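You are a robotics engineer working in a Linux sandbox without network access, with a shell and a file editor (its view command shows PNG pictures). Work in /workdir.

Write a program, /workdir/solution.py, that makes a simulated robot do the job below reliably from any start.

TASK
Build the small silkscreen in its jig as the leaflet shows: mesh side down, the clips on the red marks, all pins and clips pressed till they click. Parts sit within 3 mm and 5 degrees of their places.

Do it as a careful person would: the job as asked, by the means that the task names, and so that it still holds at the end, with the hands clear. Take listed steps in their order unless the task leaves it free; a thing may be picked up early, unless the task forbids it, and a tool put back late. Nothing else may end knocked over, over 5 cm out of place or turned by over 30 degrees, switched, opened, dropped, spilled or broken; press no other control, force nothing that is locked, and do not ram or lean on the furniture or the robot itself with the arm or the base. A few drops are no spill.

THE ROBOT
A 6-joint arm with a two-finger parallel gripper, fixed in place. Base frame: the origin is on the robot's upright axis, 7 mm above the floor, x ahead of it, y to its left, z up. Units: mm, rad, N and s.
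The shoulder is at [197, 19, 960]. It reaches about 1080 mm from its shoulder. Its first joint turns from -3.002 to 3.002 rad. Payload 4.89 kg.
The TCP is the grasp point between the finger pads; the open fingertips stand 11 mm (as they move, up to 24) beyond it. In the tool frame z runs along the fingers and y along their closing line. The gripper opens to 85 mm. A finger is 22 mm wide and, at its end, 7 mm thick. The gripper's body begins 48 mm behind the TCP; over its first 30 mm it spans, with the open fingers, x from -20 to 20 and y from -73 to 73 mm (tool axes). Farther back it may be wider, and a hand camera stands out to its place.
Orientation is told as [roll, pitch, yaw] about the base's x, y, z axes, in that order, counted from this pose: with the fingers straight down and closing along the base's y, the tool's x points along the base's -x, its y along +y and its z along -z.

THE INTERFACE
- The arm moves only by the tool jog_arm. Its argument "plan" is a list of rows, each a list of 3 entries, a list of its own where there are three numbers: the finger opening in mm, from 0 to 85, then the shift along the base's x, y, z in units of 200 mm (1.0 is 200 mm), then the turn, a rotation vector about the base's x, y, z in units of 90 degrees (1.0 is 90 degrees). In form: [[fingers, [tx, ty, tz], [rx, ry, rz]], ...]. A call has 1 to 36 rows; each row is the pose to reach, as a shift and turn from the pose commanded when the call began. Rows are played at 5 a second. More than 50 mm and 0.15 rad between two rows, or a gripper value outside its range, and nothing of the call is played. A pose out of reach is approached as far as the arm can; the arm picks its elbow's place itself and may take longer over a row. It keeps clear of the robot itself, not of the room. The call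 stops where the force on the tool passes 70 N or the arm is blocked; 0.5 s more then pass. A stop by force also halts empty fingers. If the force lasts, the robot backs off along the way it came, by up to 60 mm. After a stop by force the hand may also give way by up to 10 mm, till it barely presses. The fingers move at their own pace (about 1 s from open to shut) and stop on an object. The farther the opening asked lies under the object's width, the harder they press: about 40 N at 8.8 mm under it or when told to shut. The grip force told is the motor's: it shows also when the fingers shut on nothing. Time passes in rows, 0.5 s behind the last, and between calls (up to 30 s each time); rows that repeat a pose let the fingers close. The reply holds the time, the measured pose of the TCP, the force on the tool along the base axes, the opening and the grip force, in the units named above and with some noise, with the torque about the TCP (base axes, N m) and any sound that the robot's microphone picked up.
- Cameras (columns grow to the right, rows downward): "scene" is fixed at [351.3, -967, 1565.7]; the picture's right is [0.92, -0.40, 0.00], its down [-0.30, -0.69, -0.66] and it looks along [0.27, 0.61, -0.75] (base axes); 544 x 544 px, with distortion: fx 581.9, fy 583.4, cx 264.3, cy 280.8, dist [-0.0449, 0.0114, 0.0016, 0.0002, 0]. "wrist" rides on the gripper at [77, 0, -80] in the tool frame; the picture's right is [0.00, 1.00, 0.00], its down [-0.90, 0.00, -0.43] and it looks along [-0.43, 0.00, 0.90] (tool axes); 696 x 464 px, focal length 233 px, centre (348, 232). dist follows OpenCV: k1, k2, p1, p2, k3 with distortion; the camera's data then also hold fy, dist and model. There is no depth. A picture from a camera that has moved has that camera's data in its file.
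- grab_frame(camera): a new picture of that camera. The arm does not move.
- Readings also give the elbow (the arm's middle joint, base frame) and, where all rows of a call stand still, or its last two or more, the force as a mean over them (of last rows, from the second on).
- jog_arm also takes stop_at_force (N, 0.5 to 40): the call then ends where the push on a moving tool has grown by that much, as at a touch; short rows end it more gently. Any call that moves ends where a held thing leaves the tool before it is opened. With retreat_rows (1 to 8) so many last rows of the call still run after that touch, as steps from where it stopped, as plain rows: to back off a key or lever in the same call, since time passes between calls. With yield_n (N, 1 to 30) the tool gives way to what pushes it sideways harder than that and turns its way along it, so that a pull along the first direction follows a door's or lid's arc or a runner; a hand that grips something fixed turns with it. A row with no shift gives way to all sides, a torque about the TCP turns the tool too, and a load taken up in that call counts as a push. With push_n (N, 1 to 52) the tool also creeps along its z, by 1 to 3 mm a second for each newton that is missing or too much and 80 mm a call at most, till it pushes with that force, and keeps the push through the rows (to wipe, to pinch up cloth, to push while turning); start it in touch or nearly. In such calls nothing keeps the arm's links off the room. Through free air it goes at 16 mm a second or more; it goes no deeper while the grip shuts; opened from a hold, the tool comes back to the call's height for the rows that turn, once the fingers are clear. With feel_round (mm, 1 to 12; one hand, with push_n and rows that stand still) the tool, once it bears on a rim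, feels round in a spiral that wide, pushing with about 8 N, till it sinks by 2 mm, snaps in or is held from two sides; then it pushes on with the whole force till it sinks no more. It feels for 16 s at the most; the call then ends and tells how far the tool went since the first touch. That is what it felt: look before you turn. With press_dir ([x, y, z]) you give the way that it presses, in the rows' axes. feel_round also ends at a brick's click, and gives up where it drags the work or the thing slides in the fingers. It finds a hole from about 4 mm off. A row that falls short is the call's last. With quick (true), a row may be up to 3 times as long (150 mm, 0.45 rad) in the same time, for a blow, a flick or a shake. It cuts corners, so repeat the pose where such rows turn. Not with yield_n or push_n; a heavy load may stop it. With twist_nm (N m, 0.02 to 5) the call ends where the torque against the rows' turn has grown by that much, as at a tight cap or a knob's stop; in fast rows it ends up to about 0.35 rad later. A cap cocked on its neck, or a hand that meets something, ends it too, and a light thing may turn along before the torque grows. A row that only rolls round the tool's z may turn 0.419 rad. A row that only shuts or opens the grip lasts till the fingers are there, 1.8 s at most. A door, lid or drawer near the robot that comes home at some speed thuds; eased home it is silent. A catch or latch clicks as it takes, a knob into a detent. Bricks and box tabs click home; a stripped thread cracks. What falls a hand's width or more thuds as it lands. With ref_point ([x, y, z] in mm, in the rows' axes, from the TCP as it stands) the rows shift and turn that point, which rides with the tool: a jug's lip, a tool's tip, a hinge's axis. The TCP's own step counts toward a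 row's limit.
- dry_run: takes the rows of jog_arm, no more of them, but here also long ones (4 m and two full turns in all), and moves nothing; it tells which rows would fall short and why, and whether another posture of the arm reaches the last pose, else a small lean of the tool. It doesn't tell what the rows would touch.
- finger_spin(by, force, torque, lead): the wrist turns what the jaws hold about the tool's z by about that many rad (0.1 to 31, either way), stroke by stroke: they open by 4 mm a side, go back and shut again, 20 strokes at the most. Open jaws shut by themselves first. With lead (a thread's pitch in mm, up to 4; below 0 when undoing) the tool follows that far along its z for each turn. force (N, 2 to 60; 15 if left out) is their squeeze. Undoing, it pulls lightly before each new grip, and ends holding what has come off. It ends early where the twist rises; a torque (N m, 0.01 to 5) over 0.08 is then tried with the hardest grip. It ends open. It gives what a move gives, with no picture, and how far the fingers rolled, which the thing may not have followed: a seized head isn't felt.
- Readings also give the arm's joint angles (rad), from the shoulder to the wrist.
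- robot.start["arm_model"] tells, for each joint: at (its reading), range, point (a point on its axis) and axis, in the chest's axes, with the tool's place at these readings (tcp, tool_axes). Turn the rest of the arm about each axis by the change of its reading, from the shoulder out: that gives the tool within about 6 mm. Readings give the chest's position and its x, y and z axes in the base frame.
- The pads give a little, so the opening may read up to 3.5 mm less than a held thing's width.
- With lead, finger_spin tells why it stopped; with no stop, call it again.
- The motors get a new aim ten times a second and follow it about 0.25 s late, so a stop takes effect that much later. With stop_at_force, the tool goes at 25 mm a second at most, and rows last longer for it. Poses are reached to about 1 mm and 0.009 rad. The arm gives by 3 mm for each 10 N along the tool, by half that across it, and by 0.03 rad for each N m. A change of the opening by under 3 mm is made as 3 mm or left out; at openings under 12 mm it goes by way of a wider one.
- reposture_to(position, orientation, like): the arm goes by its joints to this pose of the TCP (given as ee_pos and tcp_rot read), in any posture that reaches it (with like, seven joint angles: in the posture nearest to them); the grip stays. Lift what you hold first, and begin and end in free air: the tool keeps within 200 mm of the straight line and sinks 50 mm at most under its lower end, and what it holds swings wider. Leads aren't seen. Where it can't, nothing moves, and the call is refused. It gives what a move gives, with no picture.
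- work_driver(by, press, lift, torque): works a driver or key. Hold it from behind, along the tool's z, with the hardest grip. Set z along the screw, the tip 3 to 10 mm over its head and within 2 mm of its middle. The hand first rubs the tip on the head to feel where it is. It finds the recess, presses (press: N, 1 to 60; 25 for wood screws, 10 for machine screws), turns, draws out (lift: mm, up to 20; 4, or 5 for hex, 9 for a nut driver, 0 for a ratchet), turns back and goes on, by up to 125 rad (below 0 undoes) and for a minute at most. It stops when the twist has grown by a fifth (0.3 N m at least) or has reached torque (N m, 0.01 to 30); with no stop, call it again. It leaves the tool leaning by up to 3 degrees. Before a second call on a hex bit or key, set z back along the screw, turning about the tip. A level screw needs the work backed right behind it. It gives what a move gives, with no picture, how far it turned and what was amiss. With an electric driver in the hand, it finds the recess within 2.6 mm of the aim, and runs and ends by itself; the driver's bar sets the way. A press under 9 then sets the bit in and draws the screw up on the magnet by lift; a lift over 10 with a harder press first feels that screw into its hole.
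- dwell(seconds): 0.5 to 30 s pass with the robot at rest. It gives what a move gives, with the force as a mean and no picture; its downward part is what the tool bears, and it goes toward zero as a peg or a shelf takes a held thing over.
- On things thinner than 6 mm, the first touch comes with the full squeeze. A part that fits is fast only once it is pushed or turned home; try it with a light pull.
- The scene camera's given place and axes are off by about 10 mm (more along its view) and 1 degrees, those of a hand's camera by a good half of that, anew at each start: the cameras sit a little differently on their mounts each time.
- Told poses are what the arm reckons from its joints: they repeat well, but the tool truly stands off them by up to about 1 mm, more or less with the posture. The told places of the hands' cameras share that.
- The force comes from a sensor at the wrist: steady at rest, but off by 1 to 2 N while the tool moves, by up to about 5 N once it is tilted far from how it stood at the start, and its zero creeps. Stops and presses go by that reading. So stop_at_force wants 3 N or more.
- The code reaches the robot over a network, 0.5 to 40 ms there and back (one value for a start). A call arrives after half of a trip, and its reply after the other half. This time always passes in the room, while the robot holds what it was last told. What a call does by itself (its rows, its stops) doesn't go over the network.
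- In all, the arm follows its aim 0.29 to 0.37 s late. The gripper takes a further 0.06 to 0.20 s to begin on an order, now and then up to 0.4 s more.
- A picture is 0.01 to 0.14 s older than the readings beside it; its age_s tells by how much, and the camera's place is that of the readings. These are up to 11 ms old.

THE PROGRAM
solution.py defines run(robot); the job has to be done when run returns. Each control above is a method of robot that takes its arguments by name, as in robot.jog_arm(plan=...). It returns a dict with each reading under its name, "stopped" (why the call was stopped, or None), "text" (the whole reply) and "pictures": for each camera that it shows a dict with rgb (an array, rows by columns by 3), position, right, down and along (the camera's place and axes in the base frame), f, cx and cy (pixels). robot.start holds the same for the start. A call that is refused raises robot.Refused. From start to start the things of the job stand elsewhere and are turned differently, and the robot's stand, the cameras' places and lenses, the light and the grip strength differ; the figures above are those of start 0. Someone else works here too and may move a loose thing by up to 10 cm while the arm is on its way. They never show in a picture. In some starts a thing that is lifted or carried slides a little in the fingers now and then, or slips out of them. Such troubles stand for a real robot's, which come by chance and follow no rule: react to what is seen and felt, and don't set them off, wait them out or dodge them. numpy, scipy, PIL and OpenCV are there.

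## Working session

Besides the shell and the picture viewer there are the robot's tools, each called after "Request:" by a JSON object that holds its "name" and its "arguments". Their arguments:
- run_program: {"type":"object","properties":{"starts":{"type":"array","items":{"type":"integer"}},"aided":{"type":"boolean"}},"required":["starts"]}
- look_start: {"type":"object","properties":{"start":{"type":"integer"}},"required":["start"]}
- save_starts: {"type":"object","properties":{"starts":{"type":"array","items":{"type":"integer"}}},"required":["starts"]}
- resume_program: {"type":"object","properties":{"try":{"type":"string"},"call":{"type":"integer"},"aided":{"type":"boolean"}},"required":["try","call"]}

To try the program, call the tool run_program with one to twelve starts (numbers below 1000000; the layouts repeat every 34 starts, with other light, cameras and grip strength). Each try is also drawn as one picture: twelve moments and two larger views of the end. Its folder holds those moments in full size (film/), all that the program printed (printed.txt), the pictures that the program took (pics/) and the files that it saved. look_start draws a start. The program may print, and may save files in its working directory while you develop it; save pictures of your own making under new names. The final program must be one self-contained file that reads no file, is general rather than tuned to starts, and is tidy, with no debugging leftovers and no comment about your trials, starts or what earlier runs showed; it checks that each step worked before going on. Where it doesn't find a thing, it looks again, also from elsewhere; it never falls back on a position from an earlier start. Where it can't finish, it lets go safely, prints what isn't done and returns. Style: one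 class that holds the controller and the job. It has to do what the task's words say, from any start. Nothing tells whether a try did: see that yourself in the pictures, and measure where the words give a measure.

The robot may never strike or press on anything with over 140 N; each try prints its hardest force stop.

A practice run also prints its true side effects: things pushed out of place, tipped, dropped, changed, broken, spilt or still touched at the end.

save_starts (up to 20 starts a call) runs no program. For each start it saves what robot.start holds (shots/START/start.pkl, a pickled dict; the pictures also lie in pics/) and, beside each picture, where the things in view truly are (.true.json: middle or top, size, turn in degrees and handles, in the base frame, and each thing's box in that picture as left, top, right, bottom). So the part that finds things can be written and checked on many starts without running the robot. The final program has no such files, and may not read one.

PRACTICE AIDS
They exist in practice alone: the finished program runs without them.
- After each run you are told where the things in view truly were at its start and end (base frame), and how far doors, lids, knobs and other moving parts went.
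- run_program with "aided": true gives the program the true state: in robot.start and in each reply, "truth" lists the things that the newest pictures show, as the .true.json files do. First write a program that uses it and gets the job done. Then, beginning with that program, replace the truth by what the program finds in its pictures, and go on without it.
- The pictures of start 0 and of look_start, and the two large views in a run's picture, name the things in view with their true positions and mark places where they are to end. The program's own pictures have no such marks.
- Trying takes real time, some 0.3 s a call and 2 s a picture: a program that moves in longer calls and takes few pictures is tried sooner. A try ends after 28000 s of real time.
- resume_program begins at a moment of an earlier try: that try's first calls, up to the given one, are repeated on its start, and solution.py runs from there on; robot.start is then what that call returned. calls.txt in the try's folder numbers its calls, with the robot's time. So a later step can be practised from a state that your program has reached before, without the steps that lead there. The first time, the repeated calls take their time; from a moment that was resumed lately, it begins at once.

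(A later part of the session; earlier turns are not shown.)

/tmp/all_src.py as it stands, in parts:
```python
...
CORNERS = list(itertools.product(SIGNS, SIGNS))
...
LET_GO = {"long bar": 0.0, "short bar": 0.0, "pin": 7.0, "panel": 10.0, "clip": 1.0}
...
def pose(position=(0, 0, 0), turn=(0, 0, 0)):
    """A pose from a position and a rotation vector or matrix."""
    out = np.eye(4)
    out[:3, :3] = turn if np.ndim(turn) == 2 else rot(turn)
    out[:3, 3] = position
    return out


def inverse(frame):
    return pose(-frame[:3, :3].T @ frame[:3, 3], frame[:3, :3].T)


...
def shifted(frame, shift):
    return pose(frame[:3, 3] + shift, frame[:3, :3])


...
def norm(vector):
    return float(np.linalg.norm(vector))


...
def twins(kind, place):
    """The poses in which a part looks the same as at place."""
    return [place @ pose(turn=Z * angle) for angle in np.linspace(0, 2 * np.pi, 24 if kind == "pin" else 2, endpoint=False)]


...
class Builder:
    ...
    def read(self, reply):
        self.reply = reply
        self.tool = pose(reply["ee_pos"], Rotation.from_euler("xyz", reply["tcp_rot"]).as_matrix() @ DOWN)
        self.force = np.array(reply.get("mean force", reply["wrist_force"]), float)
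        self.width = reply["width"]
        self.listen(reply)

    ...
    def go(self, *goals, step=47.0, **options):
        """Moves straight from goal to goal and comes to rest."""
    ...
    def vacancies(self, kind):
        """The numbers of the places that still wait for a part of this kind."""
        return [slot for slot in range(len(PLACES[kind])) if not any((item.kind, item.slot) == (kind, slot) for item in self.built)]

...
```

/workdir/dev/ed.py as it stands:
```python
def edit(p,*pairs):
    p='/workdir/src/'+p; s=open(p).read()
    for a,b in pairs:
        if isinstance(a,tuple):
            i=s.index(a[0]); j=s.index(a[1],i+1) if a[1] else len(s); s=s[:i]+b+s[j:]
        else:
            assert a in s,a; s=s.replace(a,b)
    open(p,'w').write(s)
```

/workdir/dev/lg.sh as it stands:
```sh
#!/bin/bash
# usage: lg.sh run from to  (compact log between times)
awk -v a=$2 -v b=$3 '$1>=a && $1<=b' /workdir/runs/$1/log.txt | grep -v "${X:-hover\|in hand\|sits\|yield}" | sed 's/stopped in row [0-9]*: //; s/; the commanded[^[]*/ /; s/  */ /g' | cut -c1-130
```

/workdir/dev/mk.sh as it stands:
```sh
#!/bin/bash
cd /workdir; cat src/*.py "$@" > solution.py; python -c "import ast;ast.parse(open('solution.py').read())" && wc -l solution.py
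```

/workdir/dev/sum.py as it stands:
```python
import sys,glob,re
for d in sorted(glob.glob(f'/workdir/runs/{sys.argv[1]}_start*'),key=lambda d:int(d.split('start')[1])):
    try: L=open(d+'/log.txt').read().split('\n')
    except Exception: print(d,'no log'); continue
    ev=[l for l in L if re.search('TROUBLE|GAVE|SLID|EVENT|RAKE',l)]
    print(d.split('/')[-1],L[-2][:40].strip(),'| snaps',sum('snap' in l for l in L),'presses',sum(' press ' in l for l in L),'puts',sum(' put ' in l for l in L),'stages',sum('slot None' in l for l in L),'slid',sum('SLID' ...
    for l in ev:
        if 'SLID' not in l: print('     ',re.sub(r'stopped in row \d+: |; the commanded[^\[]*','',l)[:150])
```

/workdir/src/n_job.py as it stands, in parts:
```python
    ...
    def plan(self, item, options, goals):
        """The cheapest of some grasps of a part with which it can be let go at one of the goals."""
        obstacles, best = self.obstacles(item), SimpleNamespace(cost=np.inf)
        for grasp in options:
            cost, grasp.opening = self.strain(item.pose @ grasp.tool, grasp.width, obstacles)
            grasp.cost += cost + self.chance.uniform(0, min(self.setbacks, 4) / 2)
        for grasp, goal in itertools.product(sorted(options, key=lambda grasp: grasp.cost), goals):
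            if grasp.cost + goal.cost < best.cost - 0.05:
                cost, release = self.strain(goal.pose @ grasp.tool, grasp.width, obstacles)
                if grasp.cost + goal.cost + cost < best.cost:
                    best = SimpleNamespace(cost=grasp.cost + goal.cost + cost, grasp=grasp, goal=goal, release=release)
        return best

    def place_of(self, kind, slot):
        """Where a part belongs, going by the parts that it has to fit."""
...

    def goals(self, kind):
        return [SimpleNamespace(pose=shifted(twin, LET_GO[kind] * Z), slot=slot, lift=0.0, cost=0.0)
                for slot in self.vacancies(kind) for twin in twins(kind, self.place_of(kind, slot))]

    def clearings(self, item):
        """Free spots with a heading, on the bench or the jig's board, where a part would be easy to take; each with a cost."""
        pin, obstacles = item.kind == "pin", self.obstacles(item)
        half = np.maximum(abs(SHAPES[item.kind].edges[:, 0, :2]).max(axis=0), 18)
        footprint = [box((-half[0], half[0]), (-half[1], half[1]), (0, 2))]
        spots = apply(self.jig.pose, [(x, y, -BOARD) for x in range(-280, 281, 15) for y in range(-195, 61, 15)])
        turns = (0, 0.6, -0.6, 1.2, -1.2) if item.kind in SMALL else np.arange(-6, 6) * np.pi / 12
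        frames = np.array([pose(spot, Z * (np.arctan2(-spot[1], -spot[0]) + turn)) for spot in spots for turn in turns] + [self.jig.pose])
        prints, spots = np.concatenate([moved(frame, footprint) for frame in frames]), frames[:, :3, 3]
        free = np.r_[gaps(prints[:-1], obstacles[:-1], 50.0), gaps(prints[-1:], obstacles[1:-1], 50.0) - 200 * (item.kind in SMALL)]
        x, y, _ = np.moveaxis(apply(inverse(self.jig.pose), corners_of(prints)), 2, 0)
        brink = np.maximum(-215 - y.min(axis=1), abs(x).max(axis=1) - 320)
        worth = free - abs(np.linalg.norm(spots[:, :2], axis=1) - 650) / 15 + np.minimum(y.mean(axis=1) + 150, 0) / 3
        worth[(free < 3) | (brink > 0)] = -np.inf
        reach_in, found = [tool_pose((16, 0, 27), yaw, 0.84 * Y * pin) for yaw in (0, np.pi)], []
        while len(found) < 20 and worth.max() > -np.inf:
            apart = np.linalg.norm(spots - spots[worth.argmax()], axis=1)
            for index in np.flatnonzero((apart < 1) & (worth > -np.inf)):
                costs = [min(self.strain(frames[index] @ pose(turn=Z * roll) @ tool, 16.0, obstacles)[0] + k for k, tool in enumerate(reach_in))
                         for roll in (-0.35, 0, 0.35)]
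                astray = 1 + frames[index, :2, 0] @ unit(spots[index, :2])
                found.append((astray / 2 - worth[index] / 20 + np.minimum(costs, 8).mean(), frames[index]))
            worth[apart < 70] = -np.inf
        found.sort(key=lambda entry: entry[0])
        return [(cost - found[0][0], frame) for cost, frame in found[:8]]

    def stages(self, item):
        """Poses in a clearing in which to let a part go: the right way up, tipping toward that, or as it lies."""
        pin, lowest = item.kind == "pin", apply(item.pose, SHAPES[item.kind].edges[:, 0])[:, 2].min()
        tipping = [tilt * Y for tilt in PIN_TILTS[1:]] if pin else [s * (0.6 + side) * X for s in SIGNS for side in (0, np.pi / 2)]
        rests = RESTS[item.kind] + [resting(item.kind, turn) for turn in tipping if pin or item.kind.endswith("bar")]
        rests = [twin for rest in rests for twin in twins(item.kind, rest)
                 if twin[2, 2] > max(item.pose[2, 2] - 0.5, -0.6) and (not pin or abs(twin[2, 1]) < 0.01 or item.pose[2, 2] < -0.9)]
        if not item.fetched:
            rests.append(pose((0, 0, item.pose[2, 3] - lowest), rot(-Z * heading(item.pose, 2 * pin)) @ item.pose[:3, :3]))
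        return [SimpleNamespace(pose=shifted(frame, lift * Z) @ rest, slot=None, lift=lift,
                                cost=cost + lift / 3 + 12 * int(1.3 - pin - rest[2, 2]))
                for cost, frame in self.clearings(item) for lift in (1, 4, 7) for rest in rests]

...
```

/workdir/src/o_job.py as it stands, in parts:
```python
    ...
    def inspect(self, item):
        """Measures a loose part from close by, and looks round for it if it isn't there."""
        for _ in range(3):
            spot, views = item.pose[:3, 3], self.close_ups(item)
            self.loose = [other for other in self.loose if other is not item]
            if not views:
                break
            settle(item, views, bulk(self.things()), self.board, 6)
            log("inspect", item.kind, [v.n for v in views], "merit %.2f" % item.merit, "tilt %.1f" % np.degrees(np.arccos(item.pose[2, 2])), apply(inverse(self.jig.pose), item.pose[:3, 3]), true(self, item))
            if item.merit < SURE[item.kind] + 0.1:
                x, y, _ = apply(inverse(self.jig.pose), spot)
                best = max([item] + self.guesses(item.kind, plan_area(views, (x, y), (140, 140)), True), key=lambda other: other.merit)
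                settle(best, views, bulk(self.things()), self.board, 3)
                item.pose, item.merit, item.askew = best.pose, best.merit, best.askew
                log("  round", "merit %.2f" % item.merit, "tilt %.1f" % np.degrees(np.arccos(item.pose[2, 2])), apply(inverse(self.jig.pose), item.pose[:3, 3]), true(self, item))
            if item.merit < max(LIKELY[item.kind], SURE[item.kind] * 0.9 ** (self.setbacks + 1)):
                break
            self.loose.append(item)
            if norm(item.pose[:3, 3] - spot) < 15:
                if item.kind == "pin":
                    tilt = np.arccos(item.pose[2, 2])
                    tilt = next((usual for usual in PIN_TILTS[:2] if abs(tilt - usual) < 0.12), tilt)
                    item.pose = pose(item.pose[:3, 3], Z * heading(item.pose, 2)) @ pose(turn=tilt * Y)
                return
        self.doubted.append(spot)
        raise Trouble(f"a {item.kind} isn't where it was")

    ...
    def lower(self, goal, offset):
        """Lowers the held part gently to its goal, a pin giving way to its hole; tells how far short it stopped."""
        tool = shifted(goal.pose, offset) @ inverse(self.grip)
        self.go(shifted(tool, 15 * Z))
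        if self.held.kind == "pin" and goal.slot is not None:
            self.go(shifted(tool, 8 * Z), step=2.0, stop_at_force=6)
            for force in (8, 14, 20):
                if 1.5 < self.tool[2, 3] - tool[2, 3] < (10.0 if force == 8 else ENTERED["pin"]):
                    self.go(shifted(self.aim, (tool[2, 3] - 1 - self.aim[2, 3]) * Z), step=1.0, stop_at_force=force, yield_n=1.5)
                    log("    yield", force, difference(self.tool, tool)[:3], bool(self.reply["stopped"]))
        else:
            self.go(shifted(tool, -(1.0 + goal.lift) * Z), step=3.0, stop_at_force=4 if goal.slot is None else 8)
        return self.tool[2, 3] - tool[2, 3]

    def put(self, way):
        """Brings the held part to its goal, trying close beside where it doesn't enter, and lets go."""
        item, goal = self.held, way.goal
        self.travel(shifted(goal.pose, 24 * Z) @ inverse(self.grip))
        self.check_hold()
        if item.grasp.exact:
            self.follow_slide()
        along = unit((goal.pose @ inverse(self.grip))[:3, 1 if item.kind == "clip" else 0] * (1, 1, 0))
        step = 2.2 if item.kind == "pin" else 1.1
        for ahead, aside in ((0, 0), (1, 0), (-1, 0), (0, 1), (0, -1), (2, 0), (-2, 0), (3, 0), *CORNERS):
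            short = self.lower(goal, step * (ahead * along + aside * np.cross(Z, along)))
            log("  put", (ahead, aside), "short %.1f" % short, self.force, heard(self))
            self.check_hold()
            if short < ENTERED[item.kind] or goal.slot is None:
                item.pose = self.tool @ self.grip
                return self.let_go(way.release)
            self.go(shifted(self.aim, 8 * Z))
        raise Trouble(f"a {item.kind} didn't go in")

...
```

```bash
cd /workdir && cat > /tmp/e.py <<'E'
exec(open('/workdir/dev/ed.py').read())
edit('n_job.py',(('    def goals(','    def clearings'),'''    def goals(self, kind):
        """The poses in which a part can be let go at a free place; a pin also a little higher."""
        return [SimpleNamespace(pose=shifted(twin, (LET_GO[kind] + lift) * Z), slot=slot, lift=lift, cost=lift / 2)
                for lift in ((0, 3) if kind == "pin" else (0,))
                for slot in self.vacancies(kind) for twin in twins(kind, self.place_of(kind, slot))]

'''),
('cost=cost + lift / 3 + 12 * int(1.3 - pin - rest[2, 2]))','cost=cost + lift / 3 + 12 * int(1.3 - pin - rest[2, 2]) + pin * max(0.0, 0.7 - 3 * rest[2, 2]))'),
('min(self.setbacks, 4) / 2','min(self.setbacks + max(item.fetched - 1, 0), 4) / 2'),
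('''        worth[(free < 3) | (brink > 0)] = -np.inf
''','''        tried = np.linalg.norm(spots - item.pose[:3, 3], axis=1) < 60 * (item.fetched > 1)
        worth[(free < 3) | (brink > 0) | tried] = -np.inf
'''))
edit('o_job.py',('abs(tilt - usual) < 0.12','abs(tilt - usual) < 0.14'),
('''        tool = shifted(goal.pose, offset) @ inverse(self.grip)
        self.go(shifted(tool, 15 * Z))''','''        tool = shifted(goal.pose, offset - goal.lift * Z) @ inverse(self.grip)
        self.go(shifted(tool, 15 * Z))'''),
('shifted(tool, -(1.0 + goal.lift) * Z)','shifted(tool, -Z)'),
('(0, -1), (2, 0), (-2, 0), (3, 0), *CORNERS)','(0, -1), (2, 0), (-2, 0), *CORNERS, (0, 2), (0, -2), (3, 0))'))
E
python /tmp/e.py; dev/mk.sh dev/log.py; rm -rf runs/02[01]_*/pics
```

```text
1524 solution.py
```

Request:
{"name": "run_program", "arguments": {"starts": [52,53,54,55,56,57,58,59,60,61,64,65], "aided": true}}

```text
start 52: the program ran to its end; ended at 1245 s after 752 calls; force stops 0; side effects: none; picture: runs/023_start52/film.png
truly, at the start (base frame, mm): long frame bar middle [674.0, -391.0, 749.0], turned -5.0 degrees; short frame bar middle [477.0, -271.0, 749.0], turned -79.0 degrees; long frame bar middle [797.0, -269.0, 749.0], turned 25.0 degrees; short frame bar middle [543.0, -338.0, 749.0], turned -92.0 degrees; yellow mesh panel middle [641.0, -797.0, 749.0], turned 64.0 degrees; corner pin middle [627.0, -288.0, 746.0], turned -55.0 degrees; corner pin middle [504.0, -711.0, 747.0], turned 176.0 degrees; corner pin middle [770.0, -617.0, 750.0], turned -16.0 degrees; corner pin middle [460.0, -410.0, 746.0], turned -55.0 degrees; red frame clip middle [550.0, -572.0, 747.0], turned -170.0 degrees; red frame clip middle [475.0, -827.0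, 747.0], turned -91.0 degrees; red frame clip middle [547.0, -652.0, 747.0], turned 96.0 degrees; red frame clip middle [447.0, -720.0, 747.0], turned 38.0 degrees
truly, at the end (base frame, mm): long frame bar middle [739.0, -556.0, 758.0], turned -94.0 degrees; short frame bar middle [665.0, -646.0, 758.0], turned -3.0 degrees; long frame bar middle [602.0, -548.0, 758.0], turned -93.0 degrees; short frame bar middle [676.0, -458.0, 758.0], turned -3.0 degrees; yellow mesh panel middle [671.0, -552.0, 758.0], turned 86.0 degrees; corner pin middle [607.0, -454.0, 765.0], turned 149.0 degrees; corner pin middle [596.0, -642.0, 765.0], turned -130.0 degrees; corner pin middle [733.0, -650.0, 765.0], turned 91.0 degrees; corner pin middle [745.0, -463.0, 765.0], turned 41.0 degrees; red frame clip middle [603.0, -588.0, 764.0], turned -94.0 degrees; red frame clip middle [608.0, -508.0, 764.0], turned -94.0 degrees; red frame clip middle [734.0, -596.0, 764.0], turned 86.0 degrees; red frame clip middle [739.0, -516.0, 764.0], turned -94.0 degrees; silkscreen leaflet middle [915.0, -592.0, 872.0], turned -92.0 degrees; worn rubber middle [657.0, -943.0, 744.0], turned -4.0 degrees
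The silkscreen is built.

start 53: the program ran to its end; ended at 826 s after 447 calls; force stops 0; side effects: none; picture: runs/023_start53/film.png
truly, at the start (base frame, mm): long frame bar middle [623.0, -475.0, 741.0], turned -5.0 degrees; short frame bar middle [424.0, -402.0, 741.0], turned -86.0 degrees; long frame bar middle [628.0, -410.0, 741.0], turned -1.0 degrees; short frame bar middle [472.0, -413.0, 741.0], turned -93.0 degrees; yellow mesh panel middle [593.0, -863.0, 741.0], turned -71.0 degrees; corner pin middle [473.0, -850.0, 738.0], turned 20.0 degrees; corner pin middle [395.0, -861.0, 739.0], turned -122.0 degrees; corner pin middle [636.0, -322.0, 738.0], turned 90.0 degrees; corner pin middle [400.0, -580.0, 738.0], turned 32.0 degrees; red frame clip middle [479.0, -769.0, 738.0], turned -180.0 degrees; red frame clip middle [488.0, -700.0, 738.0], turned 13.0 degrees; red frame clip middle [408.0, -922.0, 738.0], turned 65.0 degrees; red frame clip middle [398.0, -771.0, 738.0], turned -174.0 degrees; brass thumb nut middle [513.0, -93.0, 738.0], turned -91.0 degrees; green pilot lens middle [585.0, -63.0, 756.0], turned -91.0 degrees; red fuse carrier middle [586.0, -23.0, 752.0], turned -91.0 degrees
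truly, at the end (base frame, mm): long frame bar middle [547.0, -626.0, 750.0], turned -91.0 degrees; short frame bar middle [617.0, -533.0, 750.0], turned -1.0 degrees; long frame bar middle [685.0, -629.0, 750.0], turned -91.0 degrees; short frame bar middle [613.0, -722.0, 750.0], turned 179.0 degrees; yellow mesh panel middle [615.0, -627.0, 750.0], turned -91.0 degrees; corner pin middle [545.0, -720.0, 756.0], turned -168.0 degrees; corner pin middle [686.0, -535.0, 756.0], turned 38.0 degrees; corner pin middle [683.0, -723.0, 756.0], turned 135.0 degrees; corner pin middle [549.0, -532.0, 756.0], turned 136.0 degrees; red frame clip middle [680.0, -668.0, 756.0], turned 89.0 degrees; red frame clip middle [550.0, -586.0, 756.0], turned 89.0 degrees; red frame clip middle [682.0, -588.0, 756.0], turned 89.0 degrees; red frame clip middle [549.0, -666.0, 756.0], turned -91.0 degrees; silkscreen leaflet middle [881.0, -661.0, 863.0], turned -103.0 degrees; worn rubber middle [618.0, -1018.0, 735.0], turned -1.0 degrees
The silkscreen is built.

start 54: the program ran to its end; ended at 1100 s after 632 calls; force stops 0; side effects: none; picture: runs/023_start54/film.png
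truly, at the start (base frame, mm): long frame bar middle [391.0, -418.0, 745.0], turned -81.0 degrees; short frame bar middle [574.0, -262.0, 745.0], turned 128.0 degrees; long frame bar middle [498.0, -482.0, 745.0], turned -84.0 degrees; short frame bar middle [439.0, -279.0, 745.0], turned 95.0 degrees; yellow mesh panel middle [640.0, -732.0, 745.0], turned 3.0 degrees; corner pin middle [551.0, -667.0, 743.0], turned -43.0 degrees; corner pin middle [660.0, -648.0, 746.0], turned -134.0 degrees; corner pin middle [472.0, -698.0, 742.0], turned 132.0 degrees; corner pin middle [518.0, -779.0, 742.0], turned -116.0 degrees; red frame clip middle [430.0, -772.0, 742.0], turned 38.0 degrees; red frame clip middle [410.0, -683.0, 742.0], turned 96.0 degrees; red frame clip middle [572.0, -825.0, 742.0], turned 95.0 degrees; red frame clip middle [396.0, -595.0, 742.0], turned -115.0 degrees
truly, at the end (base frame, mm): long frame bar middle [683.0, -517.0, 754.0], turned -87.0 degrees; short frame bar middle [619.0, -615.0, 754.0], turned -177.0 degrees; long frame bar middle [546.0, -524.0, 754.0], turned -87.0 degrees; short frame bar middle [610.0, -427.0, 754.0], turned -177.0 degrees; yellow mesh panel middle [614.0, -521.0, 754.0], turned -87.0 degrees; corner pin middle [679.0, -423.0, 760.0], turned -139.0 degrees; corner pin middle [688.0, -611.0, 760.0], turned 172.0 degrees; corner pin middle [550.0, -618.0, 760.0], turned -50.0 degrees; corner pin middle [541.0, -430.0, 760.0], turned 137.0 degrees; red frame clip middle [547.0, -484.0, 760.0], turned 93.0 degrees; red frame clip middle [551.0, -564.0, 760.0], turned 93.0 degrees; red frame clip middle [678.0, -478.0, 760.0], turned 93.0 degrees; red frame clip middle [682.0, -558.0, 760.0], turned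 92.0 degrees; silkscreen leaflet middle [844.0, -456.0, 868.0], turned -90.0 degrees; worn rubber middle [644.0, -911.0, 739.0], turned 3.0 degrees
The silkscreen is built.

start 55: the program ran to its end; ended at 822 s after 455 calls; force stops 0; side effects: none; picture: runs/023_start55/film.png
truly, at the start (base frame, mm): long frame bar middle [671.0, -339.0, 755.0], turned 1.0 degrees; short frame bar middle [454.0, -292.0, 755.0], turned -96.0 degrees; long frame bar middle [676.0, -251.0, 755.0], turned 12.0 degrees; short frame bar middle [541.0, -264.0, 755.0], turned -94.0 degrees; yellow mesh panel middle [667.0, -726.0, 755.0], turned -5.0 degrees; corner pin middle [491.0, -647.0, 752.0], turned 106.0 degrees; corner pin middle [549.0, -440.0, 753.0], turned -179.0 degrees; corner pin middle [427.0, -748.0, 752.0], turned 72.0 degrees; corner pin middle [444.0, -417.0, 752.0], turned -81.0 degrees; red frame clip middle [425.0, -499.0, 752.0], turned -135.0 degrees; red frame clip middle [590.0, -823.0, 752.0], turned 69.0 degrees; red frame clip middle [536.0, -696.0, 752.0], turned 176.0 degrees; red frame clip middle [536.0, -621.0, 752.0], turned 180.0 degrees
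truly, at the end (base frame, mm): long frame bar middle [725.0, -517.0, 764.0], turned -95.0 degrees; short frame bar middle [648.0, -604.0, 764.0], turned -6.0 degrees; long frame bar middle [588.0, -504.0, 764.0], turned -96.0 degrees; short frame bar middle [666.0, -417.0, 764.0], turned -5.0 degrees; yellow mesh panel middle [657.0, -510.0, 764.0], turned -96.0 degrees; corner pin middle [579.0, -597.0, 770.0], turned -140.0 degrees; corner pin middle [716.0, -611.0, 770.0], turned -149.0 degrees; corner pin middle [597.0, -410.0, 770.0], turned 92.0 degrees; corner pin middle [734.0, -424.0, 770.0], turned 52.0 degrees; red frame clip middle [726.0, -477.0, 769.0], turned -95.0 degrees; red frame clip middle [718.0, -557.0, 769.0], turned 85.0 degrees; red frame clip middle [587.0, -544.0, 769.0], turned -96.0 degrees; red frame clip middle [595.0, -464.0, 769.0], turned -95.0 degrees; silkscreen leaflet middle [921.0, -568.0, 877.0], turned -87.0 degrees
The silkscreen is built.

start 56: the program ran to its end; ended at 964 s after 528 calls; force stops 0; side effects: none; picture: runs/023_start56/film.png
truly, at the start (base frame, mm): long frame bar middle [741.0, -471.0, 744.0], turned -53.0 degrees; short frame bar middle [586.0, -227.0, 744.0], turned -128.0 degrees; long frame bar middle [771.0, -266.0, 744.0], turned -145.0 degrees; short frame bar middle [630.0, -278.0, 744.0], turned -150.0 degrees; yellow mesh panel middle [454.0, -666.0, 744.0], turned -44.0 degrees; corner pin middle [498.0, -303.0, 741.0], turned 75.0 degrees; corner pin middle [354.0, -470.0, 742.0], turned 123.0 degrees; corner pin middle [305.0, -696.0, 741.0], turned -78.0 degrees; corner pin middle [570.0, -395.0, 742.0], turned 94.0 degrees; red frame clip middle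 [366.0, -555.0, 742.0], turned -134.0 degrees; red frame clip middle [432.0, -400.0, 742.0], turned -138.0 degrees; red frame clip middle [263.0, -625.0, 742.0], turned 51.0 degrees; red frame clip middle [411.0, -807.0, 742.0], turned 45.0 degrees; brass thumb nut middle [874.0, -76.0, 742.0], turned -134.0 degrees
truly, at the end (base frame, mm): long frame bar middle [541.0, -493.0, 753.0], turned -134.0 degrees; short frame bar middle [526.0, -609.0, 753.0], turned -44.0 degrees; long frame bar middle [641.0, -588.0, 753.0], turned 46.0 degrees; short frame bar middle [656.0, -472.0, 753.0], turned 136.0 degrees; yellow mesh panel middle [590.0, -541.0, 753.0], turned -133.0 degrees; corner pin middle [605.0, -424.0, 760.0], turned 99.0 degrees; corner pin middle [705.0, -520.0, 760.0], turned -50.0 degrees; corner pin middle [576.0, -656.0, 760.0], turned 62.0 degrees; corner pin middle [476.0, -561.0, 760.0], turned -116.0 degrees; red frame clip middle [610.0, -615.0, 759.0], turned -133.0 degrees; red frame clip middle [665.0, -556.0, 759.0], turned -134.0 degrees; red frame clip middle [570.0, -466.0, 759.0], turned -134.0 degrees; red frame clip middle [515.0, -525.0, 759.0], turned -134.0 degrees; silkscreen leaflet middle [697.0, -805.0, 867.0], turned -146.0 degrees; worn rubber middle [329.0, -831.0, 739.0], turned -44.0 degrees
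The silkscreen is built.

start 57: the program ran to its end; ended at 757 s after 435 calls; force stops 0; side effects: none; picture: runs/023_start57/film.png
truly, at the start (base frame, mm): long frame bar middle [291.0, 571.0, 747.0], turned 90.0 degrees; short frame bar middle [223.0, 385.0, 747.0], turned 4.0 degrees; long frame bar middle [241.0, 533.0, 747.0], turned 85.0 degrees; short frame bar middle [185.0, 567.0, 747.0], turned 91.0 degrees; yellow mesh panel middle [650.0, 605.0, 747.0], turned 87.0 degrees; corner pin middle [322.0, 523.0, 744.0], turned 156.0 degrees; corner pin middle [448.0, 368.0, 745.0], turned 143.0 degrees; corner pin middle [368.0, 674.0, 744.0], turned -35.0 degrees; corner pin middle [346.0, 411.0, 744.0], turned -111.0 degrees; red frame clip middle [713.0, 464.0, 745.0], turned 136.0 degrees; red frame clip middle [746.0, 534.0, 745.0], turned -156.0 degrees; red frame clip middle [598.0, 481.0, 745.0], turned 27.0 degrees; red frame clip middle [673.0, 355.0, 745.0], turned -45.0 degrees
truly, at the end (base frame, mm): long frame bar middle [456.0, 635.0, 756.0], turned 0.0 degrees; short frame bar middle [362.0, 565.0, 756.0], turned 91.0 degrees; long frame bar middle [457.0, 497.0, 756.0], turned 1.0 degrees; short frame bar middle [550.0, 566.0, 756.0], turned 90.0 degrees; yellow mesh panel middle [456.0, 566.0, 756.0], turned -180.0 degrees; corner pin middle [550.0, 635.0, 763.0], turned 147.0 degrees; corner pin middle [362.0, 634.0, 763.0], turned 146.0 degrees; corner pin middle [551.0, 497.0, 763.0], turned -53.0 degrees; corner pin middle [363.0, 496.0, 763.0], turned -152.0 degrees; red frame clip middle [417.0, 500.0, 762.0], turned 0.0 degrees; red frame clip middle [416.0, 631.0, 762.0], turned -180.0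 degrees; red frame clip middle [496.0, 631.0, 762.0], turned 0.0 degrees; red frame clip middle [497.0, 500.0, 762.0], turned -179.0 degrees; silkscreen leaflet middle [417.0, 849.0, 870.0], turned -3.0 degrees
The silkscreen is built.

start 58: the program ran to its end; ended at 667 s after 387 calls; force stops 1, the hardest at 70 N; side effects: none; picture: runs/023_start58/film.png
truly, at the start (base frame, mm): long frame bar middle [220.0, 593.0, 758.0], turned 103.0 degrees; short frame bar middle [115.0, 345.0, 758.0], turned 35.0 degrees; long frame bar middle [157.0, 595.0, 758.0], turned -81.0 degrees; short frame bar middle [174.0, 441.0, 758.0], turned 1.0 degrees; yellow mesh panel middle [598.0, 636.0, 758.0], turned 91.0 degrees; corner pin middle [610.0, 513.0, 755.0], turned 29.0 degrees; corner pin middle [486.0, 382.0, 756.0], turned -50.0 degrees; corner pin middle [564.0, 432.0, 755.0], turned 0.0 degrees; corner pin middle [625.0, 409.0, 755.0], turned 146.0 degrees; red frame clip middle [670.0, 500.0, 756.0], turned 52.0 degrees; red frame clip middle [524.0, 493.0, 756.0], turned 96.0 degrees; red frame clip middle [406.0, 390.0, 756.0], turned 54.0 degrees; red frame clip middle [685.0, 409.0, 756.0], turned 178.0 degrees
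truly, at the end (base frame, mm): long frame bar middle [382.0, 670.0, 767.0], turned 5.0 degrees; short frame bar middle [482.0, 611.0, 767.0], turned -84.0 degrees; long frame bar middle [395.0, 533.0, 767.0], turned -174.0 degrees; short frame bar middle [295.0, 593.0, 767.0], turned -84.0 degrees; yellow mesh panel middle [389.0, 602.0, 767.0], turned -175.0 degrees; corner pin middle [476.0, 679.0, 774.0], turned 174.0 degrees; corner pin middle [489.0, 542.0, 774.0], turned -30.0 degrees; corner pin middle [302.0, 524.0, 774.0], turned -126.0 degrees; corner pin middle [288.0, 661.0, 774.0], turned 136.0 degrees; red frame clip middle [435.0, 540.0, 773.0], turned 6.0 degrees; red frame clip middle [355.0, 533.0, 773.0], turned -174.0 degrees; red frame clip middle [343.0, 663.0, 773.0], turned 6.0 degrees; red frame clip middle [423.0, 671.0, 773.0], turned -175.0 degrees; silkscreen leaflet middle [479.0, 876.0, 881.0], turned -8.0 degrees
The silkscreen is built.

start 59: the program ran to its end; ended at 838 s after 500 calls; force stops 0; side effects: none; picture: runs/023_start59/film.png
truly, at the start (base frame, mm): long frame bar middle [643.0, -246.0, 747.0], turned -4.0 degrees; short frame bar middle [433.0, -198.0, 747.0], turned -100.0 degrees; long frame bar middle [646.0, -188.0, 747.0], turned 3.0 degrees; short frame bar middle [495.0, -176.0, 747.0], turned -90.0 degrees; yellow mesh panel middle [633.0, -594.0, 747.0], turned 180.0 degrees; corner pin middle [662.0, -128.0, 744.0], turned -3.0 degrees; corner pin middle [496.0, -544.0, 745.0], turned 169.0 degrees; corner pin middle [508.0, -370.0, 744.0], turned 86.0 degrees; corner pin middle [431.0, -365.0, 744.0], turned 16.0 degrees; red frame clip middle [472.0, -727.0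, 744.0], turned 87.0 degrees; red frame clip middle [440.0, -570.0, 744.0], turned -152.0 degrees; red frame clip middle [447.0, -517.0, 744.0], turned 93.0 degrees; red frame clip middle [545.0, -705.0, 744.0], turned 110.0 degrees; green pilot lens middle [580.0, 155.0, 762.0], turned -87.0 degrees; brass thumb nut middle [509.0, 121.0, 744.0], turned -87.0 degrees; red fuse carrier middle [578.0, 195.0, 758.0], turned -87.0 degrees
truly, at the end (base frame, mm): long frame bar middle [718.0, -402.0, 756.0], turned -87.0 degrees; short frame bar middle [654.0, -499.0, 756.0], turned -177.0 degrees; long frame bar middle [580.0, -408.0, 756.0], turned -87.0 degrees; short frame bar middle [644.0, -311.0, 756.0], turned -177.0 degrees; yellow mesh panel middle [648.0, -406.0, 756.0], turned -87.0 degrees; corner pin middle [575.0, -314.0, 762.0], turned 155.0 degrees; corner pin middle [713.0, -308.0, 762.0], turned 38.0 degrees; corner pin middle [722.0, -496.0, 762.0], turned -162.0 degrees; corner pin middle [584.0, -502.0, 762.0], turned -133.0 degrees; red frame clip middle [585.0, -449.0, 761.0], turned 93.0 degrees; red frame clip middle [716.0, -443.0, 761.0], turned -87.0 degrees; red frame clip middle [712.0, -363.0, 761.0], turned 93.0 degrees; red frame clip middle [581.0, -369.0, 761.0], turned -87.0 degrees; silkscreen leaflet middle [901.0, -491.0, 869.0], turned -88.0 degrees
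The silkscreen is built.

start 60: the program ran to its end; ended at 890 s after 497 calls; force stops 0; side effects: none; picture: runs/023_start60/film.png
truly, at the start (base frame, mm): long frame bar middle [753.0, -300.0, 745.0], turned 8.0 degrees; short frame bar middle [520.0, -136.0, 745.0], turned 116.0 degrees; long frame bar middle [756.0, -244.0, 745.0], turned 4.0 degrees; short frame bar middle [600.0, -223.0, 745.0], turned -82.0 degrees; yellow mesh panel middle [811.0, -663.0, 746.0], turned 1.0 degrees; corner pin middle [549.0, -403.0, 742.0], turned 146.0 degrees; corner pin middle [867.0, -160.0, 743.0], turned 110.0 degrees; corner pin middle [550.0, -363.0, 742.0], turned 79.0 degrees; corner pin middle [623.0, -336.0, 742.0], turned -100.0 degrees; red frame clip middle [595.0, -757.0, 743.0], turned 74.0 degrees; red frame clip middle [635.0, -632.0, 743.0], turned 105.0 degrees; red frame clip middle [559.0, -542.0, 743.0], turned 1.0 degrees; red frame clip middle [600.0, -687.0, 743.0], turned -131.0 degrees
truly, at the end (base frame, mm): long frame bar middle [838.0, -438.0, 754.0], turned 94.0 degrees; short frame bar middle [762.0, -349.0, 754.0], turned -176.0 degrees; long frame bar middle [700.0, -448.0, 755.0], turned -86.0 degrees; short frame bar middle [776.0, -537.0, 754.0], turned -176.0 degrees; yellow mesh panel middle [769.0, -443.0, 755.0], turned 94.0 degrees; corner pin middle [694.0, -354.0, 761.0], turned 136.0 degrees; corner pin middle [707.0, -542.0, 761.0], turned -138.0 degrees; corner pin middle [831.0, -345.0, 761.0], turned 64.0 degrees; corner pin middle [844.0, -532.0, 761.0], turned 151.0 degrees; red frame clip middle [832.0, -398.0, 760.0], turned -86.0 degrees; red frame clip middle [701.0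, -408.0, 760.0], turned 94.0 degrees; red frame clip middle [707.0, -487.0, 760.0], turned 95.0 degrees; red frame clip middle [837.0, -478.0, 760.0], turned 94.0 degrees; silkscreen leaflet middle [1036.0, -424.0, 868.0], turned -75.0 degrees; worn rubber middle [807.0, -833.0, 740.0], turned 4.0 degrees
The silkscreen is built.

start 61: the program ran to its end; ended at 1178 s after 405 calls; force stops 0; side effects: none; picture: runs/023_start61/film.png
truly, at the start (base frame, mm): long frame bar middle [697.0, -241.0, 751.0], turned -1.0 degrees; short frame bar middle [468.0, -195.0, 751.0], turned -84.0 degrees; long frame bar middle [685.0, -198.0, 751.0], turned 3.0 degrees; short frame bar middle [552.0, -104.0, 751.0], turned 130.0 degrees; yellow mesh panel middle [714.0, -660.0, 751.0], turned 0.0 degrees; corner pin middle [530.0, -619.0, 747.0], turned 142.0 degrees; corner pin middle [707.0, -288.0, 752.0], turned 81.0 degrees; corner pin middle [801.0, -593.0, 749.0], turned -84.0 degrees; corner pin middle [476.0, -665.0, 747.0], turned -154.0 degrees; red frame clip middle [488.0, -562.0, 748.0], turned 28.0 degrees; red frame clip middle [474.0, -455.0, 748.0], turned 175.0 degrees; red frame clip middle [554.0, -708.0, 748.0], turned -175.0 degrees; red frame clip middle [451.0, -321.0, 748.0], turned 80.0 degrees
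truly, at the end (base frame, mm): long frame bar middle [757.0, -412.0, 760.0], turned -87.0 degrees; short frame bar middle [468.0, -195.0, 751.0], turned -84.0 degrees; long frame bar middle [685.0, -198.0, 751.0], turned 3.0 degrees; short frame bar middle [552.0, -104.0, 751.0], turned 130.0 degrees; yellow mesh panel middle [714.0, -660.0, 751.0], turned 0.0 degrees; corner pin middle [530.0, -619.0, 747.0], turned 142.0 degrees; corner pin middle [707.0, -288.0, 752.0], turned 81.0 degrees; corner pin middle [801.0, -593.0, 749.0], turned -84.0 degrees; corner pin middle [476.0, -665.0, 747.0], turned -154.0 degrees; red frame clip middle [488.0, -562.0, 748.0], turned 28.0 degrees; red frame clip middle [474.0, -455.0, 748.0], turned 175.0 degrees; red frame clip middle [554.0, -708.0, 748.0], turned -175.0 degrees; red frame clip middle [451.0, -321.0, 748.0], turned 80.0 degrees; framed glass middle [762.0, 44.0, 747.0], turned 3.0 degrees; brass thumb nut middle [549.0, 111.0, 748.0], turned -87.0 degrees; green pilot lens middle [620.0, 145.0, 766.0], turned -87.0 degrees
Not done: long bar, short bar, short bar, pin, pin, pin, pin, panel, clip, clip, clip, clip still to be fitted (a long bar isn't where it was).

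start 64: the program ran to its end; ended at 1067 s after 576 calls; force stops 0; side effects: none; picture: runs/023_start64/film.png
truly, at the start (base frame, mm): long frame bar middle [584.0, -314.0, 750.0], turned -1.0 degrees; short frame bar middle [387.0, -167.0, 750.0], turned 98.0 degrees; long frame bar middle [603.0, -227.0, 750.0], turned 20.0 degrees; short frame bar middle [449.0, -265.0, 750.0], turned -89.0 degrees; yellow mesh panel middle [671.0, -723.0, 750.0], turned -178.0 degrees; corner pin middle [381.0, -284.0, 747.0], turned -130.0 degrees; corner pin middle [503.0, -700.0, 748.0], turned 172.0 degrees; corner pin middle [394.0, -592.0, 747.0], turned -3.0 degrees; corner pin middle [466.0, -779.0, 747.0], turned 134.0 degrees; red frame clip middle [408.0, -732.0, 747.0], turned 68.0 degrees; red frame clip middle [443.0, -548.0, 747.0], turned 167.0 degrees; red frame clip middle [506.0, -628.0, 747.0], turned 53.0 degrees; red frame clip middle [455.0, -414.0, 747.0], turned 110.0 degrees; framed glass middle [687.0, -39.0, 746.0], turned -3.0 degrees; brass thumb nut middle [481.0, 48.0, 747.0], turned -93.0 degrees; green pilot lens middle [555.0, 75.0, 766.0], turned -93.0 degrees
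truly, at the end (base frame, mm): long frame bar middle [639.0, -493.0, 759.0], turned -93.0 degrees; short frame bar middle [565.0, -583.0, 759.0], turned 177.0 degrees; long frame bar middle [501.0, -486.0, 759.0], turned -93.0 degrees; short frame bar middle [574.0, -395.0, 759.0], turned -3.0 degrees; yellow mesh panel middle [570.0, -490.0, 759.0], turned 87.0 degrees; corner pin middle [634.0, -586.0, 765.0], turned 48.0 degrees; corner pin middle [496.0, -580.0, 765.0], turned -128.0 degrees; corner pin middle [505.0, -392.0, 765.0], turned 133.0 degrees; corner pin middle [643.0, -399.0, 765.0], turned -101.0 degrees; red frame clip middle [633.0, -533.0, 765.0], turned 88.0 degrees; red frame clip middle [637.0, -453.0, 765.0], turned 88.0 degrees; red frame clip middle [506.0, -447.0, 765.0], turned 87.0 degrees; red frame clip middle [502.0, -527.0, 765.0], turned -93.0 degrees; silkscreen leaflet middle [831.0, -404.0, 873.0], turned -99.0 degrees; worn rubber middle [561.0, -880.0, 744.0], turned -3.0 degrees
The silkscreen is built.

start 65: the program ran to its end; ended at 776 s after 423 calls; force stops 0; side effects: none; picture: runs/023_start65/film.png
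truly, at the start (base frame, mm): long frame bar middle [204.0, 609.0, 755.0], turned 95.0 degrees; short frame bar middle [144.0, 440.0, 755.0], turned -6.0 degrees; long frame bar middle [165.0, 596.0, 755.0], turned 96.0 degrees; short frame bar middle [102.0, 560.0, 755.0], turned 102.0 degrees; yellow mesh panel middle [619.0, 757.0, 755.0], turned -74.0 degrees; corner pin middle [405.0, 420.0, 752.0], turned -141.0 degrees; corner pin middle [558.0, 411.0, 753.0], turned -116.0 degrees; corner pin middle [237.0, 600.0, 753.0], turned 176.0 degrees; corner pin middle [321.0, 725.0, 752.0], turned 159.0 degrees; red frame clip middle [229.0, 385.0, 753.0], turned 54.0 degrees; red frame clip middle [636.0, 572.0, 753.0], turned -38.0 degrees; red frame clip middle [538.0, 551.0, 753.0], turned 70.0 degrees; red frame clip middle [613.0, 473.0, 753.0], turned -115.0 degrees; brass thumb nut middle [-150.0, 453.0, 753.0], turned 5.0 degrees; framed glass middle [-93.0, 669.0, 751.0], turned 95.0 degrees; green pilot lens middle [-188.0, 522.0, 771.0], turned 5.0 degrees
truly, at the end (base frame, mm): long frame bar middle [362.0, 687.0, 764.0], turned 5.0 degrees; short frame bar middle [462.0, 627.0, 764.0], turned -85.0 degrees; long frame bar middle [375.0, 549.0, 764.0], turned 5.0 degrees; short frame bar middle [275.0, 609.0, 764.0], turned 95.0 degrees; yellow mesh panel middle [368.0, 618.0, 764.0], turned -175.0 degrees; corner pin middle [468.0, 558.0, 771.0], turned -79.0 degrees; corner pin middle [269.0, 678.0, 771.0], turned 132.0 degrees; corner pin middle [281.0, 541.0, 771.0], turned -137.0 degrees; corner pin middle [456.0, 695.0, 771.0], turned 160.0 degrees; red frame clip middle [334.0, 549.0, 770.0], turned 5.0 degrees; red frame clip middle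 [402.0, 687.0, 770.0], turned 5.0 degrees; red frame clip middle [414.0, 557.0, 770.0], turned -175.0 degrees; red frame clip middle [323.0, 680.0, 770.0], turned -175.0 degrees; silkscreen leaflet middle [293.0, 881.0, 878.0], turned -3.0 degrees
The silkscreen is built.
```

```bash
cd /workdir; python dev/sum.py 023 | sed 's/  */ /g' | cut -c1-120 | head -60; dev/lg.sh 023_start61 0 330 | cut -c1-120 | head -14
```

```text
023_start52 1245 DONE | snaps 8 presses 8 puts 59 stages 3 slid 5
 576 TROUBLE a panel was moved None [222.54 -63.79 68.12]
 792 TROUBLE a clip didn't go in None [-28.03 -63.09 44.62]
 910 TROUBLE a clip didn't go in None [-27.14 -62.84 45.42]
 1030 TROUBLE a clip didn't go in None [-28.42 -63.22 45.02]
023_start53 826 DONE | snaps 7 presses 8 puts 14 stages 1 slid 0
 502 TROUBLE stopped on the way None [ -5.01 -123.92 92.12]
 688 TROUBLE a clip isn't where it was None [ 143.97 -116.42 60.72]
023_start54 1100 DONE | snaps 8 presses 8 puts 16 stages 4 slid 1
 242 TROUBLE stopped on the way the held thing left the tool[-219.44 -36.49 43.02]
 743 TROUBLE a panel slipped out the held thing left the tool[157.56 17.24 54.82]
 807 TROUBLE stopped on the way the held thing left the tool[101.64 28.3 82.72]
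 950 TROUBLE a clip slipped out the held thing left the tool[ 242.25 -196.48 42.92]
023_start55 822 DONE | snaps 8 presses 8 puts 15 stages 2 slid 1
 711 TROUBLE a clip was moved None [ 195.66 -102.1 56.12]
023_start56 964 DONE | snaps 8 presses 8 puts 18 stages 3 slid 2
 384 TROUBLE a pin was moved None [ 91.12 -219.27 56.92]
 823 TROUBLE stopped on the way the held thing left the tool[ 39.79 -66.14 67.42]
023_start57 756 DONE | snaps 8 presses 8 puts 17 stages 4 slid 0
023_start58 667 DONE | snaps 9 presses 9 puts 14 stages 0 slid 2
 360 EVENT the force on the tool passed its limit at 70 N (the readings are from af heard: snap [0.4 0.1 1.2]
023_start59 838 DONE | snaps 8 presses 8 puts 15 stages 3 slid 1
 605 TROUBLE stopped on the way the held thing left the tool[123.33 -23.52 75.42]
 736 TROUBLE stopped on the way the held thing left the tool[-226.04 26.34 90.72]
023_start60 890 DONE | snaps 8 presses 11 puts 15 stages 1 slid 1
 487 TROUBLE stopped on the way None [ -4. -124.06 88.22]
 725 TROUBLE a clip doesn't sit in its place None [-40.93 73.2 67.82]
023_start61 1178 GAVE UP | snaps 0 presses 0 puts 1 stages 0 slid 0
 202 TROUBLE a long bar isn't where it was None [-168.43 6.43 111.32]
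 364 TROUBLE a long bar isn't where it was None [-268.58 -0.89 111.02]
 529 TROUBLE a long bar isn't where it was None [-267.52 6.77 110.32]
 619 TROUBLE a long bar wasn't found None [ 1.16 19.39 120.42]
 760 TROUBLE a long bar isn't where it was None [-269.31 9.26 111.52]
 918 TROUBLE a long bar isn't where it was None [-277.62 -10.07 125.52]
 1010 TROUBLE a long bar wasn't found None [ 0.98 19.8 120.02]
 1150 TROUBLE a long bar isn't where it was None [-276.35 6.49 124.32]
 1178 GAVE UP
023_start64 1066 DONE | snaps 8 presses 9 puts 23 stages 6 slid 4
 436 TROUBLE stopped on the way the held thing left the tool[-103.54 -13.07 92.62]
 586 TROUBLE a pin has turned in the fingers None [-204.34 -199. 45.02]
023_start65 776 DONE | snaps 8 presses 8 puts 16 stages 3 slid 0
 53 found lo 0.64 lo 0.64 sh 0.70 sh 0.65 cl 0.63 cl 0.62 cl 0.59 cl 0.55 pi 0.43 pi 0.41 pi 0.40 pi 0.40 pa 0.61 missin
 81 inspect long bar [16, 17] merit 0.54 tilt 0.2 [-173.87 16.66 -8.93] T [-0.3 -0.4 -0.1] tilt 0/0
 81 round merit 0.54 tilt 0.1 [-173.84 16.64 -8.91] T [-0.2 -0.4 -0.1] tilt 0/0
 81 way cost 1.3 slot 0 lean 11/11 cam high 32 38
 112 shut short -0.1 22.1 37.9
 120 put (0, 0) short 0.6 [ 0.2 -0.8 3.3]
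 141 inspect long bar [22, 23] merit 0.56 tilt 1.5 [-217.57 7.3 -8.85] T [-0.9 -0.4 -0.1] tilt 0/1
 141 round merit 0.75 tilt 166.8 [-325.53 0.64 16.37] T [ 10.7 -105.9 -5.6] tilt 0/167
 172 inspect long bar [24, 25] merit 0.20 tilt 169.5 [-325.27 -0.78 13.63] T [ 12.2 -106. -2.8] tilt 0/170
 172 round merit 0.63 tilt 1.7 [-217.69 7.53 -8.56] T [-1.1 -1.1 -0.4] tilt 0/2
 202 inspect long bar [26, 27] merit 0.53 tilt 1.4 [-216.96 7.42 -8.79] T [-1. -0.3 -0.2] tilt 0/1
 202 round merit 0.84 tilt 107.1 [-335.77 0.64 21.17] T [ 10.8 -108.8 -17.2] tilt 0/107
 202 TROUBLE a long bar isn't where it was None [-168.43 6.43 111.32]
 290 found sh 0.63 sh 0.62 cl 0.71 cl 0.61 cl 0.59 cl 0.57 pi 0.51 pi 0.46 pi 0.35 pa 0.59 lo 0.48 pi 0.29 missing [] 28
```

```bash
cd /workdir && cat dev/v1.py | head -20; N=1 S=1.1 C=2 python dev/v1.py 023_start61 22 23; for d in runs/02[23]_*; do grep -m1 found $d/log.txt | awk -v d=${d##*start} '{printf "%s: %s %s %s %s %s | ", d,$6,$10,$18,$26,$28}'; done
```

```text
import sys
exec(open('/workdir/dev/lib.py').read())
run=sys.argv[1]; ims=[];lab=[]
S=float(os.environ.get('S',1)); cols=int(os.environ.get('C',2))
for a in sys.argv[2:]:
    n=int(a); r=pickle.load(open(f'/workdir/runs/{run}/v{n:03d}.pkl','rb')); v=getview(run,n)
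    items=[thing(k,p) for k,p,_ in r['world']]+([thing(r['held'],r['tool']@r['grip'])] if r['held'] else [])
    if os.environ.get('N'): items=[]
    im=show(v,items,S,bulk([i for i in items]))
    if os.environ.get('K'):
        x0,y0,x1,y1=[int(int(k)*S) for k in os.environ['K'].split(',')]; im=im[y0:y1,x0:x1].copy()
    ims.append(im); lab.append(a)
mont(ims,cols,'/workdir/view/a.png',1,lab)
1: 0.88 0.88 0.72 0.62 0.88 | 10: 0.90 0.84 0.74 0.57 0.85 | 11: 0.82 0.80 0.64 0.48 0.76 | 12: 0.71 0.72 0.58 0.69 0.35 | 13: 0.78 0.78 0.58 0.53 0.72 | 14: 0.82 0.83 0.60 0.48 0.79 | 17: 0.80 0.76 0.66 0.39 0.76 | 29: 0.89 0.90 0.68 0.59 0.88 | 3: 0.72 0.84 0.70 0.46 0.83 | 4: 0.79 0.83 0.59 0.47 0.71 | 6: 0.86 0.86 0.68 0.55 0.80 | 9: 0.74 0.79 0.64 0.44 0.71 | 52: 0.68 0.75 0.53 0.65 0.38 | 53: 0.68 0.66 0.56 0.45 0.62 | 54: 0.72 0.79 0.63 0.46 0.68 | 55: 0.81 0.78 0.64 0.79 0.33 | 56: 0.67 0.67 0.57 0.46 0.59 | 57: 0.91 0.83 0.70 0.47 0.86 | 58: 0.72 0.74 0.65 0.40 0.67 | 59: 0.89 0.86 0.69 0.57 0.88 | 60: 0.77 0.74 0.69 0.41 0.74 | 61: 0.64 0.65 0.55 0.40 0.61 | 64: 0.63 0.68 0.53 0.41 0.63 | 65: 0.82 0.81 0.66 0.44 0.79 | 
```

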